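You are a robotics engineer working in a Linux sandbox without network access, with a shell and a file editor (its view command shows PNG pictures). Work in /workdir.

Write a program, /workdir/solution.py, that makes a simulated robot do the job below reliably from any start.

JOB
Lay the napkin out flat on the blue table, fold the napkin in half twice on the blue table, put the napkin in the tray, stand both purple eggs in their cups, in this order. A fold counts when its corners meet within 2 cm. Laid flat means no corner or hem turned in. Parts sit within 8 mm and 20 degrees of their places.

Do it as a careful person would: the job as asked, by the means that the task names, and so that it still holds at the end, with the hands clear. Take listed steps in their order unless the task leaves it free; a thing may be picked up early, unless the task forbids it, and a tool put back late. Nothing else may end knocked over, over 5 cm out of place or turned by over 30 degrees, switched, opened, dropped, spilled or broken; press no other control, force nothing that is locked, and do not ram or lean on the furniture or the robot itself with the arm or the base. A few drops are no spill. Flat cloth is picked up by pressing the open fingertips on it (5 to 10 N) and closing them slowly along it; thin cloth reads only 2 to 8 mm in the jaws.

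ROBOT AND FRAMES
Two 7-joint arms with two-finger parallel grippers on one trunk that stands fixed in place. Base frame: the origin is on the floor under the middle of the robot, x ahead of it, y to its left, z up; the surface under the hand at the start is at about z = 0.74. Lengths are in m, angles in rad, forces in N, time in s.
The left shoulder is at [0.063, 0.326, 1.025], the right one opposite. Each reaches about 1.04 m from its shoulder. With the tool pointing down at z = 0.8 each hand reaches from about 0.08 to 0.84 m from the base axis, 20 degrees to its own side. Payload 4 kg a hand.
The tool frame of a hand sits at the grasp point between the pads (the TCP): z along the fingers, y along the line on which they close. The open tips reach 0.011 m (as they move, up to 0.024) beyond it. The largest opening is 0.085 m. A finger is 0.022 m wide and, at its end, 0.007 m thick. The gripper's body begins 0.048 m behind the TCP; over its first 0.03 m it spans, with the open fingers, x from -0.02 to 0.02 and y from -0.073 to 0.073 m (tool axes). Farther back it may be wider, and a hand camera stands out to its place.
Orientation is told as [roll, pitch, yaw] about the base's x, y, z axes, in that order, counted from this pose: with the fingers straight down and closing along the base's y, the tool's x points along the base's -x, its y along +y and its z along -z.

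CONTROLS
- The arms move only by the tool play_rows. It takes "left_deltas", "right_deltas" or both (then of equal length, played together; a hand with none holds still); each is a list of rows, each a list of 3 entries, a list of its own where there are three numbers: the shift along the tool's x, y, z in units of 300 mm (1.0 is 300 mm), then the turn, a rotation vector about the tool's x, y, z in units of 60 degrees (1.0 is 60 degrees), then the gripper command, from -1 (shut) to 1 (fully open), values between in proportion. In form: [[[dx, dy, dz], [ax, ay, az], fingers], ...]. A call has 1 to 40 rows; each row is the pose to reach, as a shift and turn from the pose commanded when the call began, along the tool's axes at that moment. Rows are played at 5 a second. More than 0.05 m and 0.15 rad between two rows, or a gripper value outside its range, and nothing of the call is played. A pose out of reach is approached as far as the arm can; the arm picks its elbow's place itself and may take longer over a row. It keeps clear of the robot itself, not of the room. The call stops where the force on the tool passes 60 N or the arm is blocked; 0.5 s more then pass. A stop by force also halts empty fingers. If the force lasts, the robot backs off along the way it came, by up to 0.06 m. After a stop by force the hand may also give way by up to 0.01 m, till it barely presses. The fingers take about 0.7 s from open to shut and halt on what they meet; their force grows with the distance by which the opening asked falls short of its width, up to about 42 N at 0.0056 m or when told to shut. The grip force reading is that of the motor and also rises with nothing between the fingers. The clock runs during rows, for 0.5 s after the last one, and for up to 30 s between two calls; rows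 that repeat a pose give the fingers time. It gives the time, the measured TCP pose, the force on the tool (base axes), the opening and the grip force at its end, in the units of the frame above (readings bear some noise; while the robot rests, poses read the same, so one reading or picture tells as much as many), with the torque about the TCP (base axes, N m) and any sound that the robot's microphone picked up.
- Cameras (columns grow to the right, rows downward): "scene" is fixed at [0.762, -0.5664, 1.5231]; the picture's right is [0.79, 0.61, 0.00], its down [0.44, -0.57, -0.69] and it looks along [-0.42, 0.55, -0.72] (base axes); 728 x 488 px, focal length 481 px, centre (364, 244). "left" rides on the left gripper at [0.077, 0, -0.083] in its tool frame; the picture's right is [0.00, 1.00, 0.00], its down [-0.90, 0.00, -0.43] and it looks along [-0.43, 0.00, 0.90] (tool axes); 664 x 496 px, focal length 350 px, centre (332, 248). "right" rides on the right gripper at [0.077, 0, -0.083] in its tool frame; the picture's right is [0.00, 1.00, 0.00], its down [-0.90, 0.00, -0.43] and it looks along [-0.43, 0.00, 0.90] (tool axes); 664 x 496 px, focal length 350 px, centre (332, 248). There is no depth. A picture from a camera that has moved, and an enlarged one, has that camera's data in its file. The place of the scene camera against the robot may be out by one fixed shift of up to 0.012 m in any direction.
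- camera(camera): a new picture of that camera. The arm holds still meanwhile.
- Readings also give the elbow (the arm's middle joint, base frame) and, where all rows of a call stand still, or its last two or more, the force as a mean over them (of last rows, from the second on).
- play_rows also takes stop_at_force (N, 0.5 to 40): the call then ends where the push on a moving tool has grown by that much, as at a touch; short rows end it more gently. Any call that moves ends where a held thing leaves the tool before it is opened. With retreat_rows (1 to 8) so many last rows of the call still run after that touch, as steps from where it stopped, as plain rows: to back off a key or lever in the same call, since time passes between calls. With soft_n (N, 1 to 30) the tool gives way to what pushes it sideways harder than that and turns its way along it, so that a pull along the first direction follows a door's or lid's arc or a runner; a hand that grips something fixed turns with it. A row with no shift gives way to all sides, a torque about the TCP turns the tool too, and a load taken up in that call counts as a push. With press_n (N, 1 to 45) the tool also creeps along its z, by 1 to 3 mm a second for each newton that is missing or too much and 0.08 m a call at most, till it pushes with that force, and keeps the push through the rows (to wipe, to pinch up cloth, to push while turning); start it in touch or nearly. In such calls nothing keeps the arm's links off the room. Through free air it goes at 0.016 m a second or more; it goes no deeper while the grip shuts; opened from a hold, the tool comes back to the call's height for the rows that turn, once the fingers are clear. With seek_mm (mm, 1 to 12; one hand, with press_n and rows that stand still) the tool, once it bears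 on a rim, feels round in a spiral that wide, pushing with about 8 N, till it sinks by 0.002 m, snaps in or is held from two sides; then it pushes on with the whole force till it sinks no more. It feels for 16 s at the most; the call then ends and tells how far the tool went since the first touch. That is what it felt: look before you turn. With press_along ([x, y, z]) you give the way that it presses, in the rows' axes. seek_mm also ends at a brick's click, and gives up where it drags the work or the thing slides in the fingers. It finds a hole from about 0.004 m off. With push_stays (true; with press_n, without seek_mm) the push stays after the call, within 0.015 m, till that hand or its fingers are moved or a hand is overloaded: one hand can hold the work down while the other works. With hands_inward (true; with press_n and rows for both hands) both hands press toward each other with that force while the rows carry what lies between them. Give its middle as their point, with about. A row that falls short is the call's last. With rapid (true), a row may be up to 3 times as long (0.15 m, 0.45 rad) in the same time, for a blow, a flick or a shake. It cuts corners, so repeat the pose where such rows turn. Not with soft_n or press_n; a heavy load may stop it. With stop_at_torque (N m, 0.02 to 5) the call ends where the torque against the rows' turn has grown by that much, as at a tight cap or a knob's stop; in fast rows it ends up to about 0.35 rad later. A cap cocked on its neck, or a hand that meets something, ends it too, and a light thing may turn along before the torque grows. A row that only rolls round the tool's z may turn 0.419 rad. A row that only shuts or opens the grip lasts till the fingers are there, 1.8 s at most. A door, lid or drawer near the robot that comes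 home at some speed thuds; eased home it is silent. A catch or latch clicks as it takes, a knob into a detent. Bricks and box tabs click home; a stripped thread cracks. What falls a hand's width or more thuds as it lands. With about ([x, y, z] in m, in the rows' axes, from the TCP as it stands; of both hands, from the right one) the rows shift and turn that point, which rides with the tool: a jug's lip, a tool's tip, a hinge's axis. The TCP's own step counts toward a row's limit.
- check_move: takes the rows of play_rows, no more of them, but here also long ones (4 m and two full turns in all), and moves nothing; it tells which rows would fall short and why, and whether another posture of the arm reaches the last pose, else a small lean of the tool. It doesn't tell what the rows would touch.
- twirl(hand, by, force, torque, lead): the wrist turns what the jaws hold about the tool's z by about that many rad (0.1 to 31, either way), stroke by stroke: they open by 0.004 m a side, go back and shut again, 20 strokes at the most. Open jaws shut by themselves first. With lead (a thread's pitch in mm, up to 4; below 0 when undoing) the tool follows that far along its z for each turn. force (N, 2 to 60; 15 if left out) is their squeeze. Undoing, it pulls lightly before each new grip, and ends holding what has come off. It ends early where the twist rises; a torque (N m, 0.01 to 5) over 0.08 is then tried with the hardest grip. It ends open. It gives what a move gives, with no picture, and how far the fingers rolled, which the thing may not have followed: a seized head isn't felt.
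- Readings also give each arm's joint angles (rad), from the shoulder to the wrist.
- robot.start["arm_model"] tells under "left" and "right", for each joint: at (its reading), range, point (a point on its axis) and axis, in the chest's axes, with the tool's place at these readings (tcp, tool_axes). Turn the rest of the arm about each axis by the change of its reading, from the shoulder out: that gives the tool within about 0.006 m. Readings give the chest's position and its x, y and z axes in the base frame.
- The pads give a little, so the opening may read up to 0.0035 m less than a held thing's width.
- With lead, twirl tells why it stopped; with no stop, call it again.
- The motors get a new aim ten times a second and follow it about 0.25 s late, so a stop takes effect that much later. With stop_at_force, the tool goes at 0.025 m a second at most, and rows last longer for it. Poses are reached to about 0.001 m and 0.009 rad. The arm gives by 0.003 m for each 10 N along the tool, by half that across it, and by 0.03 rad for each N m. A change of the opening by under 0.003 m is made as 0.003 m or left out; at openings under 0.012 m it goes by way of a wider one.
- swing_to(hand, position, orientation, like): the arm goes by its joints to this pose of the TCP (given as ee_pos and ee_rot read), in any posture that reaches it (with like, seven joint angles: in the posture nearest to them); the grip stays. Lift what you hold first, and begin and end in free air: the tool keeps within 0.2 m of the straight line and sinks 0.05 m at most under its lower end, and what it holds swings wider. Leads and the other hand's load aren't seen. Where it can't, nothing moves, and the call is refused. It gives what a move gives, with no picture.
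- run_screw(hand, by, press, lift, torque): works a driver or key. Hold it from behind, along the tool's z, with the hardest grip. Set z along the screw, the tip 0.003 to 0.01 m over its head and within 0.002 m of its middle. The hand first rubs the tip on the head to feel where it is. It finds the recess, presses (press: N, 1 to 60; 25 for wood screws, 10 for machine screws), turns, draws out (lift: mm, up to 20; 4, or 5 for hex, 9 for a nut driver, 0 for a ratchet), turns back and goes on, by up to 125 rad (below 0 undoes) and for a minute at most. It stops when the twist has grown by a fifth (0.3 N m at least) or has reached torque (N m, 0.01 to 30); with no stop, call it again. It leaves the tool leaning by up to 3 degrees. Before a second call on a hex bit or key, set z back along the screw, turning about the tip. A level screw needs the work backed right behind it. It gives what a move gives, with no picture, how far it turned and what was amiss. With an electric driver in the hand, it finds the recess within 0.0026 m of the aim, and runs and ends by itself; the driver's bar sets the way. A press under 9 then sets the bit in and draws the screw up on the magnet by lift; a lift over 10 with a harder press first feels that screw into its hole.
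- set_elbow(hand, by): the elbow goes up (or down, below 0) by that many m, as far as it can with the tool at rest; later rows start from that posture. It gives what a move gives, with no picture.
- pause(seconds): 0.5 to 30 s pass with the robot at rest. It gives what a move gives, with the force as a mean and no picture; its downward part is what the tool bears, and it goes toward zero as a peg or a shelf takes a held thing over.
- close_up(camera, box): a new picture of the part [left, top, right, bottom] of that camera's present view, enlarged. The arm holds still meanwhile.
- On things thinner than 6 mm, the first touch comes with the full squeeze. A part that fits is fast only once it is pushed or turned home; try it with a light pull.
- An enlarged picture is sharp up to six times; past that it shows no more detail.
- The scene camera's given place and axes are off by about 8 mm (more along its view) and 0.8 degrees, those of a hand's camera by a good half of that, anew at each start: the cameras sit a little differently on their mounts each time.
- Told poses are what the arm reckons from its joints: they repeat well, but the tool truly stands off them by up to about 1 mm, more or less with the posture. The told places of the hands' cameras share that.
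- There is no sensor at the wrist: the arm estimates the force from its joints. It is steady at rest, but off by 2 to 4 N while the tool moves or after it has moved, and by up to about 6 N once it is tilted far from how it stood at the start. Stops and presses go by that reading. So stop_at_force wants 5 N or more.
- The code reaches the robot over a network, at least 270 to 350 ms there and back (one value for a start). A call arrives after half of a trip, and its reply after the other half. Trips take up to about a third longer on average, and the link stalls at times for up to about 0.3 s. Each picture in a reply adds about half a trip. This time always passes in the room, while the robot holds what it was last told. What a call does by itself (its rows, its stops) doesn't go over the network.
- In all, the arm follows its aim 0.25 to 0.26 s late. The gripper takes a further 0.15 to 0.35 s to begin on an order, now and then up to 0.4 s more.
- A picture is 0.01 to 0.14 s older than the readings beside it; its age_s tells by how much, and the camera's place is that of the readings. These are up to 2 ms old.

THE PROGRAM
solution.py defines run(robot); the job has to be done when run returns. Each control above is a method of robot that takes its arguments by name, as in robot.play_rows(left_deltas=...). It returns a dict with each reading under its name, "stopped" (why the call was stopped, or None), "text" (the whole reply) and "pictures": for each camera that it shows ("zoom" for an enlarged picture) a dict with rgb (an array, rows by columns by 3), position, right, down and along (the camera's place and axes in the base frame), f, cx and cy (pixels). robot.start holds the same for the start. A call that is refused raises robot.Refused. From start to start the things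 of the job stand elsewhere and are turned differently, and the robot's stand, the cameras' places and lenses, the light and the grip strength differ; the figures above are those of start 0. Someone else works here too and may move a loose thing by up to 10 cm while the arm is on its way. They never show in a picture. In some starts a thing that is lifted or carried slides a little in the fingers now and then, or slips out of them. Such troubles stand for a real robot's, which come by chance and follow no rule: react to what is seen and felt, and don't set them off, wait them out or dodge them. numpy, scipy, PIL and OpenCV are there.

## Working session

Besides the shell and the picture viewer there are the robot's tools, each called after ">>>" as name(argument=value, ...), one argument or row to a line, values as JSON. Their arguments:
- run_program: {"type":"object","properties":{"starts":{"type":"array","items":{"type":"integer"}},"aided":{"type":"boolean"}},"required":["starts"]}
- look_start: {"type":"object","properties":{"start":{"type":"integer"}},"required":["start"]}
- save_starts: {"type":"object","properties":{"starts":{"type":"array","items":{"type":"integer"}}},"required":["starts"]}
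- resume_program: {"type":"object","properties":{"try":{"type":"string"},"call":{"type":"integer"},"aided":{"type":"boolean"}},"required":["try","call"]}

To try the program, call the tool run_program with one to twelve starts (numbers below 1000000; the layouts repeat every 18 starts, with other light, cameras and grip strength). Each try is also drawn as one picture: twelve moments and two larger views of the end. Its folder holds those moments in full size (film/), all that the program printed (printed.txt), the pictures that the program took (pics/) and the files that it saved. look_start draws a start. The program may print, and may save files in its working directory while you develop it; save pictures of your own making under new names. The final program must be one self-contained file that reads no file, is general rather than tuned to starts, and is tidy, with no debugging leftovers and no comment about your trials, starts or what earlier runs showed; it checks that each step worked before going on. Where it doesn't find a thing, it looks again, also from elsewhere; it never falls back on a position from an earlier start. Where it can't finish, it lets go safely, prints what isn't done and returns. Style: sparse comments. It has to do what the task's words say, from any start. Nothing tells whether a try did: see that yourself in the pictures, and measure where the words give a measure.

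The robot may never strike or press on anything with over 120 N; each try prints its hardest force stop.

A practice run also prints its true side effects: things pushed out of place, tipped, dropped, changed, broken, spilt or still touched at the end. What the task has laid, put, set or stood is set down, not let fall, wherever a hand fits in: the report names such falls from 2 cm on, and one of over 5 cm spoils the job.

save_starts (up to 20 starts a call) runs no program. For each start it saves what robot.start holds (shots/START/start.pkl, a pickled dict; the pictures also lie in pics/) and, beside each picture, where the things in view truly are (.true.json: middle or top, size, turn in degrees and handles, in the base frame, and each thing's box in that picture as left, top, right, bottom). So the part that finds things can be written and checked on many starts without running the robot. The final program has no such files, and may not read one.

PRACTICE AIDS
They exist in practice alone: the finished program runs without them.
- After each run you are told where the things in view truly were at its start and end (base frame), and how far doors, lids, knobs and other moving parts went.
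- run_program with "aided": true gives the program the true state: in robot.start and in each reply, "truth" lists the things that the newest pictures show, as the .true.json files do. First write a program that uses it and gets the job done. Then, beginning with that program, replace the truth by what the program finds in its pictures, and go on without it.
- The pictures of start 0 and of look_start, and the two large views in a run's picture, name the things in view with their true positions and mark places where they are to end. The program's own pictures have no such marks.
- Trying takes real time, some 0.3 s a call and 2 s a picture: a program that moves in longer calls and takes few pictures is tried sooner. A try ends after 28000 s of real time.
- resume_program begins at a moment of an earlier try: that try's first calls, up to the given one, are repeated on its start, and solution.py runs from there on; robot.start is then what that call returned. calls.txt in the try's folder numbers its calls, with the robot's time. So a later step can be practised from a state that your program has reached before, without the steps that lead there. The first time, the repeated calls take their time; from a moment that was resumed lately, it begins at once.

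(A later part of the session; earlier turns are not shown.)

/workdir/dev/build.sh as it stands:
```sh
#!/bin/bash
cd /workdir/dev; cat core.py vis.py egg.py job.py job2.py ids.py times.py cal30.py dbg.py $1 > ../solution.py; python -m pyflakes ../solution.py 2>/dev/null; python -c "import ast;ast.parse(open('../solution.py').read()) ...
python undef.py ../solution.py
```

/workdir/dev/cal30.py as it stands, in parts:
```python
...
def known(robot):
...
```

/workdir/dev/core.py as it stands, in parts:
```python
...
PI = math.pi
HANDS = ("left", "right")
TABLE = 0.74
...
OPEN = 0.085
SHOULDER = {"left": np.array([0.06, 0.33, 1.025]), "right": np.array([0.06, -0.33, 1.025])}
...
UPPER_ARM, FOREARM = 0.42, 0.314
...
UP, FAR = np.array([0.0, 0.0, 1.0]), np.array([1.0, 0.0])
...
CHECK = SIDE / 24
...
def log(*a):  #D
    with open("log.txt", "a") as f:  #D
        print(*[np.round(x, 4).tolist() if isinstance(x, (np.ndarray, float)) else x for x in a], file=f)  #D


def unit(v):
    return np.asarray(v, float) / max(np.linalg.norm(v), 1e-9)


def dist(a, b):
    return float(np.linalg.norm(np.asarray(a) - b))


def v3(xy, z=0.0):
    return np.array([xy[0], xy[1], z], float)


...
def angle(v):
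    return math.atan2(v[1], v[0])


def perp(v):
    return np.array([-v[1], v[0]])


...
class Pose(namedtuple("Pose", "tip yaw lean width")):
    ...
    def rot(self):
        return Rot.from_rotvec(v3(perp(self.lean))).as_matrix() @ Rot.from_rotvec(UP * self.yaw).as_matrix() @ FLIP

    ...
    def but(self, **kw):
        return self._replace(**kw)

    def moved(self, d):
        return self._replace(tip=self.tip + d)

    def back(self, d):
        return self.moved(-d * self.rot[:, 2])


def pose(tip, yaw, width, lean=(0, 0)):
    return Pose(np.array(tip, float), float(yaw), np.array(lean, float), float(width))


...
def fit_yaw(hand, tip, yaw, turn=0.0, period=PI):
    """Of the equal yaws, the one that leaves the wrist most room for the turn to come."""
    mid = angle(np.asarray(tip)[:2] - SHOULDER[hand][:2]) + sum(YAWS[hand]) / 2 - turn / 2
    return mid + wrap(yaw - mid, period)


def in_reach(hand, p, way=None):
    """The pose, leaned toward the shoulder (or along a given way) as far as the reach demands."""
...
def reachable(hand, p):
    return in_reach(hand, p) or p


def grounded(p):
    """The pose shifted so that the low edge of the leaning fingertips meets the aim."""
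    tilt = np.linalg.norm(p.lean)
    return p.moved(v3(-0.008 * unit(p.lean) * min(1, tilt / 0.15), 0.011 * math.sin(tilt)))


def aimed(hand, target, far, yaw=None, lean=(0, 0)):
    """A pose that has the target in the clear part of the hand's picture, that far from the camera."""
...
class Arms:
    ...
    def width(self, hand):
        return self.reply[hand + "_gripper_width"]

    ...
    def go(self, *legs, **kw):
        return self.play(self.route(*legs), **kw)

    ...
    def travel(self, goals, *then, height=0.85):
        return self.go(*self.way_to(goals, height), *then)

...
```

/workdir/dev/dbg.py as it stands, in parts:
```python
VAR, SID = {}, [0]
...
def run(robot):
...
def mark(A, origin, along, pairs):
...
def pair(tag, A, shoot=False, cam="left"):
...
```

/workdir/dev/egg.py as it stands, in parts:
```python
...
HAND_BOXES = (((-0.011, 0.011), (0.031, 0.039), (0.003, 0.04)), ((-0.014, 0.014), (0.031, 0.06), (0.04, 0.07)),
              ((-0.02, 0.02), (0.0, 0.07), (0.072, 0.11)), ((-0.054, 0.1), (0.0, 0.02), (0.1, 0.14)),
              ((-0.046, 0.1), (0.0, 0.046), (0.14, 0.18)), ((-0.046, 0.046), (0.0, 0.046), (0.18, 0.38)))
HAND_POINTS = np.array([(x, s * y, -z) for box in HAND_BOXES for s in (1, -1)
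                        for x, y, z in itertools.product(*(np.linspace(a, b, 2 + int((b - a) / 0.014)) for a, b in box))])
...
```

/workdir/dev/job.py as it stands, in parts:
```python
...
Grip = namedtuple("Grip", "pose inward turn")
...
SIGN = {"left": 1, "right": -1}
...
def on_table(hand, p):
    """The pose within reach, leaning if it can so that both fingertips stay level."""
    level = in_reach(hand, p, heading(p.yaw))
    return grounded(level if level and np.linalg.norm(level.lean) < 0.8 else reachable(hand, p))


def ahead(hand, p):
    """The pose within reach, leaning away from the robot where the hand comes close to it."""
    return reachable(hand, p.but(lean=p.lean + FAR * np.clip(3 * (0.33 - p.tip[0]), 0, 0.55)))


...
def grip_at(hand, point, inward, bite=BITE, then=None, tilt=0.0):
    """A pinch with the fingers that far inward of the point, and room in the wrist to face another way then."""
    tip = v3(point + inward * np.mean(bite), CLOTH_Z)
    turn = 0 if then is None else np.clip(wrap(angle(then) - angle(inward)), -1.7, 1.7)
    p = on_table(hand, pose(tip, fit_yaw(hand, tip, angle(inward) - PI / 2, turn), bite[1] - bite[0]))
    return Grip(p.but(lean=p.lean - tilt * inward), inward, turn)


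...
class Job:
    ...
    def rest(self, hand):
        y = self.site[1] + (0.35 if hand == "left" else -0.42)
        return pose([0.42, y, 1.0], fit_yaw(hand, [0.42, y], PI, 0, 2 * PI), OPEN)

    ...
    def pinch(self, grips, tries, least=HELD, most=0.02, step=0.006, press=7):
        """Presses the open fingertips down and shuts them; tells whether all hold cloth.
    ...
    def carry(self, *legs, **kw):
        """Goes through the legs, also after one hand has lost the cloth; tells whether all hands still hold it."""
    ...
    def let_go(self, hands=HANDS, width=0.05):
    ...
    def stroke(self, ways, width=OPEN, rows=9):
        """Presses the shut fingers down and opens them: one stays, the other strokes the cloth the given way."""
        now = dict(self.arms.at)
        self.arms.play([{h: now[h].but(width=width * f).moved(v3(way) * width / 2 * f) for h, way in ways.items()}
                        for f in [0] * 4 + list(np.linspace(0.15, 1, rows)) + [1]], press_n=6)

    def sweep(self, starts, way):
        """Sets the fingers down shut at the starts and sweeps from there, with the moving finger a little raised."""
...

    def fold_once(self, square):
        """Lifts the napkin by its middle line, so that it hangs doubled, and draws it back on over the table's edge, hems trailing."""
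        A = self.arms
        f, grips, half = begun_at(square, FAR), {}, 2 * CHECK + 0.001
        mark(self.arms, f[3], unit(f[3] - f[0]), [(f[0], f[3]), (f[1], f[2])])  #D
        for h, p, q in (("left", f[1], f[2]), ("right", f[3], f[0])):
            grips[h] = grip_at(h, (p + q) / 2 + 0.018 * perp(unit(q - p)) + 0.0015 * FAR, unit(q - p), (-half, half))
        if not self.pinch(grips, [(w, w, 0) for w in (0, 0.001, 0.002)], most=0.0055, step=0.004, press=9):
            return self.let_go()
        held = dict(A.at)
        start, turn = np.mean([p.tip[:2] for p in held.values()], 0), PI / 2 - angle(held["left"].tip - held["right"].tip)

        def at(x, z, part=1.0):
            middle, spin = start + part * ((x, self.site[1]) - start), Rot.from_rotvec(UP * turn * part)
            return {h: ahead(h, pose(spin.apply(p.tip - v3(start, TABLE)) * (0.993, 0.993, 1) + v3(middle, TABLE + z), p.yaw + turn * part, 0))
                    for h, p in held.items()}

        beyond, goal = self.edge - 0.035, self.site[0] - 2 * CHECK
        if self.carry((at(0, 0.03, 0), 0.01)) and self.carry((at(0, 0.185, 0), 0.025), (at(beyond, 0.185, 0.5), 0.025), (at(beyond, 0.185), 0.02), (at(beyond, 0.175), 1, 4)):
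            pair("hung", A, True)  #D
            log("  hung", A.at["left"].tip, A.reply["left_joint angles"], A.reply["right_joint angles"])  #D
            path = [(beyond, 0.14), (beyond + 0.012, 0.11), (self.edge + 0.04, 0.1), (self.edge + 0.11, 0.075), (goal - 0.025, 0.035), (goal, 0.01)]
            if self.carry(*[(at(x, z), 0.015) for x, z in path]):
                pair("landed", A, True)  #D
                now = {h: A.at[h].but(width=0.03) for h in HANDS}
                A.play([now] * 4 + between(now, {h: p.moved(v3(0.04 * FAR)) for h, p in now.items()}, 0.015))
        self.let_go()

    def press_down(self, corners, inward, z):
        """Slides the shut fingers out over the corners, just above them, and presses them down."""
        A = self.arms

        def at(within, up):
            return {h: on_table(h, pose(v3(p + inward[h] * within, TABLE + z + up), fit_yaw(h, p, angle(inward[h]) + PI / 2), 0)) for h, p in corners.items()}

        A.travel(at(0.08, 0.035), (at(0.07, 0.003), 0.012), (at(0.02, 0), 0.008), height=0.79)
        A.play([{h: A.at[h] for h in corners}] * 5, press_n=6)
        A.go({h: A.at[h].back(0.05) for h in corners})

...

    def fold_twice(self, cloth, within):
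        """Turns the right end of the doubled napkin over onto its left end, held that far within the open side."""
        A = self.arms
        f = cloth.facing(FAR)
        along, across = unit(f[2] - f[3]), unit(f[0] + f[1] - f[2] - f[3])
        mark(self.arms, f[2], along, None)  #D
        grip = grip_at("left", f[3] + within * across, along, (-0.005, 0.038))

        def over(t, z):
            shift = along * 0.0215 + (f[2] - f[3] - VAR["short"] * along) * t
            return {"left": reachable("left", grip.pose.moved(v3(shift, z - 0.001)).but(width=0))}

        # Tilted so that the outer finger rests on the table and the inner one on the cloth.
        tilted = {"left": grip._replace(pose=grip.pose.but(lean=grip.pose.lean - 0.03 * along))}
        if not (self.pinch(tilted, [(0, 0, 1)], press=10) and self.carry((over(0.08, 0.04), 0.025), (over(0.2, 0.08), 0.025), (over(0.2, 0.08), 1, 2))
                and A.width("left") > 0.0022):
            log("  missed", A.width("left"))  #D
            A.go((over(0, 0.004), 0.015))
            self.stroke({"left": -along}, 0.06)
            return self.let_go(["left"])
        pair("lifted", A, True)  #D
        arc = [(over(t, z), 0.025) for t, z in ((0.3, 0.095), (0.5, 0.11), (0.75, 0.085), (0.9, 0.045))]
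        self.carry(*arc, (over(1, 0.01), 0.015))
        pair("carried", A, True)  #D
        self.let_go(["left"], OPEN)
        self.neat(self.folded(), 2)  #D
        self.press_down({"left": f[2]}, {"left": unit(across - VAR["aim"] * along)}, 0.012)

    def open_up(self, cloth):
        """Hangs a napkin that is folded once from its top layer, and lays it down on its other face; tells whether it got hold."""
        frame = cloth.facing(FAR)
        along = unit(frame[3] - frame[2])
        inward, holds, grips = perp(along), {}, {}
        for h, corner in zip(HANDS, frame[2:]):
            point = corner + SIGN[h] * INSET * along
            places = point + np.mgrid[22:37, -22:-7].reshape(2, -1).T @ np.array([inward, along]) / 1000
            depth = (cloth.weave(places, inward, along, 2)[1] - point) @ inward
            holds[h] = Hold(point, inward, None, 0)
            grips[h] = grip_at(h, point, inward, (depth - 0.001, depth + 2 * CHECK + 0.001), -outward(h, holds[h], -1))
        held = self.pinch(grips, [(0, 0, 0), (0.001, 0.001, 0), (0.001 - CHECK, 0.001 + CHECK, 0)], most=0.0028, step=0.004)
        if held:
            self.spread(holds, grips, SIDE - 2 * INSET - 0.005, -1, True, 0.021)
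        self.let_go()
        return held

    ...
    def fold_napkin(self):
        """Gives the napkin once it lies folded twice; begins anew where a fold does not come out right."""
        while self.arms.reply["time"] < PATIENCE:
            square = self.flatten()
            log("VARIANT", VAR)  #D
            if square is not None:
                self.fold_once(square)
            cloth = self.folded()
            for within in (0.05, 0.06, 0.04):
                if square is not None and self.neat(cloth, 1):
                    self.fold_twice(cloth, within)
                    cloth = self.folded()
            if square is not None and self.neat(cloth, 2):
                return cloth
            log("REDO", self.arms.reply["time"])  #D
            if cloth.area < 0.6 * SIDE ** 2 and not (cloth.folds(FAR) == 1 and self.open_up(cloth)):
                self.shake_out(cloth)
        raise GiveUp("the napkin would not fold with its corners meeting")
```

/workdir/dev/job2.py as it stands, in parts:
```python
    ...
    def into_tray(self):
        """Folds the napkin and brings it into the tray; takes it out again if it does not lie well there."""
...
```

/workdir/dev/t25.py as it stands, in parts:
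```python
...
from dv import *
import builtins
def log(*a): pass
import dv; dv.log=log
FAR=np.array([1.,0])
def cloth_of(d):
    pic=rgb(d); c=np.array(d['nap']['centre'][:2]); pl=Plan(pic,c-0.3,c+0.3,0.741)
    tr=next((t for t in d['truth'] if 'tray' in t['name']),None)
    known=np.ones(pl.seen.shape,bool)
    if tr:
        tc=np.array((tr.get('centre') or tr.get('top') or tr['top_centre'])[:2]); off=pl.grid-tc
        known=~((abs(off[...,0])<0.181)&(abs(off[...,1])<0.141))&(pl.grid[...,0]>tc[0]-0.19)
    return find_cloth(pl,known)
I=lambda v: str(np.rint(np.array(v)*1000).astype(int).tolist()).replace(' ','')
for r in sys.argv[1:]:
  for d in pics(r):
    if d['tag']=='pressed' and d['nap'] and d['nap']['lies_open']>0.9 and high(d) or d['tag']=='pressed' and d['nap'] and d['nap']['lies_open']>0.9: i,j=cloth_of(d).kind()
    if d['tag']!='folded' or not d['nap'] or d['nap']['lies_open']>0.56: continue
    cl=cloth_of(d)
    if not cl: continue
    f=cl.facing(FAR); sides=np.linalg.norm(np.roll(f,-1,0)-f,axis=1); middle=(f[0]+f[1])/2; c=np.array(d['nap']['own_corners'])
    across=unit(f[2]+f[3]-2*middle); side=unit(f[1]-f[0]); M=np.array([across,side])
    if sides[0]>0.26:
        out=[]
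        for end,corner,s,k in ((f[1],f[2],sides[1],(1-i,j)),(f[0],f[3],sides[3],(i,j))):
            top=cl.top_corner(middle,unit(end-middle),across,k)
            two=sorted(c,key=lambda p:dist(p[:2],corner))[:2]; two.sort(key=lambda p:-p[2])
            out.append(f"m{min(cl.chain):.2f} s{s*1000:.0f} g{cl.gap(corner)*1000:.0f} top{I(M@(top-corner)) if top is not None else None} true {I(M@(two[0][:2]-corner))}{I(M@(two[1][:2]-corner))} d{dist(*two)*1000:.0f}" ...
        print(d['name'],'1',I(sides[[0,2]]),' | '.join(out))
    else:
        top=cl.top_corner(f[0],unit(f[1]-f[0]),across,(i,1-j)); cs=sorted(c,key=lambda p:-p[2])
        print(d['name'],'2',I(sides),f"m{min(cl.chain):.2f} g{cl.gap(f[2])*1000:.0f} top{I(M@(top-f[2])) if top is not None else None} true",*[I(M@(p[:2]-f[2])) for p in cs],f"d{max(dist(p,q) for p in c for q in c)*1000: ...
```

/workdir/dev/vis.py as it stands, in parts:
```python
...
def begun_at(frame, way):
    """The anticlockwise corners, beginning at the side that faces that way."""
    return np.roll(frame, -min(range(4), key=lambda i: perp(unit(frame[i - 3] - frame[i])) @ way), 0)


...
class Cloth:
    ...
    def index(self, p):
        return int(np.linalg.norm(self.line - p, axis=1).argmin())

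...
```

```bash
cd /workdir/dev && cp job.py job_v77.py && python - <<'E'
s=open('job.py').read()
a=s.index('    def fold_once(self, square):'); b=s.index('    def press_down(')
s=s[:a]+'''    def fold_once(self, square):
        """Lifts the napkin by its middle line, so that it hangs doubled, and draws it back on over the table's edge, hems trailing."""
        A = self.arms
        f, grips, half = begun_at(square, FAR), {}, 2 * CHECK + 0.001
        mark(self.arms, f[3], unit(f[3] - f[0]), [(f[0], f[3]), (f[1], f[2])])  #D
        for h, p, q in (("left", f[1], f[2]), ("right", f[3], f[0])):
            grips[h] = grip_at(h, (p + q) / 2 + 0.018 * perp(unit(q - p)) + VAR["bias"] * FAR, unit(q - p), (-half, half), tilt=SIGN[h] * VAR["tilt"])
        if not self.pinch(grips, [(w, w, 0) for w in (0, 0.001, 0.002)], most=0.0055, step=0.004, press=9):
            return self.let_go()
        held = dict(A.at)
        start, turn = np.mean([p.tip[:2] for p in held.values()], 0), PI / 2 - angle(held["left"].tip - held["right"].tip)

        def at(x, z, part=1.0):
            middle, spin = start + part * ((x, self.site[1] - 0.035) - start), Rot.from_rotvec(UP * turn * part)
            return {h: reachable(h, pose(spin.apply(p.tip - v3(start, TABLE)) * (0.993, 0.993, 1) + v3(middle, TABLE + z), p.yaw + turn * part, 0, 0.52 * part * FAR))
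                    for h, p in held.items()}

        beyond, goal = self.edge - 0.035, self.site[0] - 2 * CHECK
        if self.carry((at(0, 0.03, 0), 0.01)) and self.carry((at(0, 0.185, 0), 0.025), (at(beyond, 0.185, 0.5), 0.025), (at(beyond, 0.185), 0.02), (at(beyond, 0.175), 1, 4)):
            pair("hung", A, True)  #D
            path = [(beyond, 0.14), (beyond + 0.012, 0.11), (self.edge + 0.04, 0.1), (self.edge + 0.11, 0.075), (goal - 0.025, 0.035), (goal, 0.012)]
            if self.carry(*[(at(x, z), 0.015) for x, z in path]):
                pair("landed", A, True)  #D
                now = {h: A.at[h].but(width=0.03) for h in HANDS}
                A.play([now] * 2)
                A.go(({h: p.moved((0.012, 0, 0.008)) for h, p in now.items()}, 1, 3), ({h: p.moved((0.05, 0, 0.015)) for h, p in now.items()}, 0.015))
        self.let_go()

'''+s[b:]
a=s.index('    def fold_twice(self, cloth, within):'); b=s.index('    def open_up(')
s=s[:a]+'''    def fold_twice(self, cloth, within):
        """Turns the right end of the doubled napkin over onto its left end; the right hand holds it that far within the open side."""
        A = self.arms
        f = cloth.facing(FAR)
        along, across = unit(f[2] - f[3]), unit(f[0] + f[1] - f[2] - f[3])
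        mark(self.arms, f[2], along, None)  #D
        ends = {"left": f[:2] - 0.016 * across, "right": f[:1:-1] + within * across}

        def at(h, t, z, width=0.0):
            start, goal = ends[h]
            tip = v3(start + along * (0.038 - width / 2) + (goal - start + VAR["aside"] * across - VAR["short"] * along) * t, TABLE + z)
            p = grounded(pose(tip, fit_yaw(h, start, angle(-SIGN[h] * across), 0, 2 * PI), width, (SIGN[h] * 0.225 + 0.025) * across))
            p = p.but(lean=p.lean - along * (0.03 if width else 0.2 * min(1, 3 * t) * (h == "right")))
            return in_reach(h, p, along) or reachable(h, p)

        def over(t, z):
            return {h: at(h, t, z) for h in HANDS}

        grips = {h: Grip(at(h, 0, 0.001, 0.043), along, 0) for h in HANDS}
        A.travel({"right": grips["right"].pose.back(0.04)})
        if not (self.pinch(grips, [(0, 0, 1)], press=VAR["press"]) and A.width("right") > 0.0022
                and self.carry((over(0.08, 0.04), 0.025), (over(0.2, 0.08), 0.025), (over(0.2, 0.08), 1, 2)) and A.width("right") > 0.0022):
            log("  missed", A.width("left"), A.width("right"))  #D
            A.go((over(0, 0.004), 0.015))
            self.stroke({h: -along for h in HANDS}, 0.06)
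            self.let_go()
            return A.travel({"left": self.rest("left")})
        pair("lifted", A, True)  #D
        log("  arms", *[A.reply[h + k] for h in HANDS for k in ("_elbow", "_joint angles")])  #D
        arc = [(over(t, z), 0.025) for t, z in ((0.3, 0.095), (0.5, 0.11), (0.75, 0.085), (0.9, 0.045))]
        self.carry(*arc, (over(1, 0.01), 0.015))
        pair("carried", A, True)  #D
        log("  arms", *[A.reply[h + k] for h in HANDS for k in ("_elbow", "_joint angles")], A.at["right"].lean)  #D
        A.play([{h: p.but(width=OPEN).moved(UP * OPEN / 2 * abs(p.rot[2, 1])) for h, p in A.at.items()}] * 3)
        A.go(({h: p.back(0.05) for h, p in A.at.items()}, 0.025))
        A.go({"right": at("right", 0, 0.12)}, {"right": self.rest("right")})
        pair("opened", A, True)  #D
        for place in (f[1] - 0.016 * across, f[2] + within * across):
            start = on_table("left", ahead("left", pose(v3(place - 0.06 * along, TABLE + 0.004), A.at["left"].yaw, 0)))
            self.sweep({"left": start}, along)
            pair("swept", A, True)  #D
        self.press_down({"left": f[2]}, {"left": unit(across - along)}, 0.012)

'''+s[b:]
s=s.replace("for within in (0.05, 0.06, 0.04):","for within in (0.058, 0.07, 0.045):")
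open('job.py','w').write(s)
E
cat > m10.py <<'E'


def main(robot):
    J, A, sid = known(robot)
    VAR.update(limit=330, accept=1, edge=1, short=0.068, aside=0.0095, press=10, bias=0.0015, tilt=(0, 0.02)[sid % 2])
    J.shake_out = J.open_up = lambda cloth: 1 / 0
    try:
        J.into_tray()
    except ZeroDivisionError:
        pass
E
./build.sh m10.py
cat > clear.py <<'E'
"""capsule clearance between arms along fold_twice in the mock"""
import subprocess,sys
code='''
import builtins
VAR.update(short=0.068, aside=0.0095, press=10, bias=0.0015, tilt=0)
def caps(h,p):
    s,w=SHOULDER[h],p.wrist; d=dist(s,w); u=unit(w-s); al=(UPPER_ARM**2-FOREARM**2+d*d)/(2*d); up=unit(UP-u*u[2])
    e=s+u*al+up*math.sqrt(max(UPPER_ARM**2-al*al,0))
    return np.vstack([np.linspace(s,e,15),np.linspace(e,w,15),np.linspace(w,p.back(0.25).tip,4)])
def boxd(p,q):
    pts=(p.tip+HAND_POINTS@p.rot.T-q.tip)@q.rot
    pts=np.c_[pts[:,0],abs(pts[:,1]),-pts[:,2]]
    return min(np.linalg.norm(np.maximum(np.maximum(np.array(b)[:,0]-pts,pts-np.array(b)[:,1]),0),axis=1).min() for b in HAND_BOXES)
out=[]
old=A.play
def play(rows,**k):
    now=dict(A.at); w=(9,9,9,0)
    for r in rows:
        now.update(r); a,b=caps('left',now['left']),caps('right',now['right'])
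        R=[dist(now[h].wrist,SHOULDER[h]) for h in HANDS]
        w=(min(w[0],np.linalg.norm(a[:,None]-b,axis=2).min()),min(w[1],boxd(now['left'],now['right'])),min(w[2],*R),max(w[3],*R))
    out.append(tuple(round(1000*x) for x in w))
    return old(rows,**k)
A.play=play
class C:
    def facing(s,w): 
        x,y=J.site[0],J.site[1]-0.035
        return np.array([[x,y-.177],[x,y+.177],[x-.177,y+.177],[x-.177,y-.177]])
A.travel({'left':aimed('left',v3(J.site,TABLE),0.66,lean=(-0.3,0)),'right':J.rest('right')})
J.fold_twice(C(),0.058)
A.travel({'left':aimed('left',v3(J.site,TABLE),0.66,lean=(-0.3,0)),'right':J.rest('right')})
print('RES',J.tray,out)
'''
for sid in map(int,sys.argv[1:]):
    r=subprocess.run(['python','mk.py',str(sid),code],capture_output=True,text=True)
    print(sid,[l.replace(' ','') for l in r.stdout.split('\n') if l.startswith('RES')],r.stderr[-400:])
E
python clear.py 16 9 15 17 8
```

```text
undefined: {}
16 ['RES[0.402-0.28][(442,304,475,645),(329,125,340,645),(177,29,339,666),(177,29,339,655),(179,26,363,632),(190,26,397,605),(199,27,512,545),(192,38,521,541),(213,58,392,531),(511,375,444,528),(518,375,430,475),(546,417,430,475),(512,375,350,475),(519,375,333,475),(547,417,333,475),(523,372,290,475),(573,420,290,475),(568,420,296,475),(442,304,314,645)]'] 
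9 ['RES[0.402-0.08][(471,304,510,603),(346,125,495,603),(182,29,494,581),(182,29,494,543),(173,26,523,550),(138,26,504,704),(144,27,505,705),(127,35,511,701),(133,63,509,672),(484,375,417,521),(484,375,417,519),(512,417,423,519),(496,375,315,519),(496,375,315,519),(528,417,324,519),(507,372,288,519),(547,420,288,519),(547,420,295,519),(470,304,313,603)]'] 
15 ['RES[0.552-0.08][(457,304,510,638),(388,125,517,638),(144,29,543,634),(149,29,543,622),(143,26,569,610),(139,26,590,705),(186,30,590,706),(173,37,596,700),(178,74,519,673),(479,382,503,606),(479,382,503,519),(503,423,508,519),(486,375,401,519),(486,375,401,519),(514,417,408,519),(496,371,370,519),(530,413,370,519),(530,413,375,519),(455,304,389,638)]'] 
17 [] ](J,sid); J.arms.seen={}
                                                                        ~~~~~~~~~~^^^^^^^
  File "/workdir/solution.py", line 1373, in quick
    return J.survey()
           ~~~~~~~~^^
  File "/workdir/solution.py", line 801, in survey
    raise GiveUp("the hand cameras could not be checked on the cups")
<run_path>.GiveUp: the hand cameras could not be checked on the cups

8 ['RES[0.502-0.28][(444,304,475,658),(338,125,367,658),(165,29,366,694),(165,29,367,683),(167,26,389,661),(180,26,421,635),(187,27,548,564),(188,38,557,566),(203,58,414,566),(515,375,475,564),(521,375,466,478),(549,418,466,477),(509,375,383,475),(517,375,368,475),(544,417,368,475),(521,370,324,475),(569,415,324,475),(562,415,330,475),(444,304,346,658)]'] 
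```

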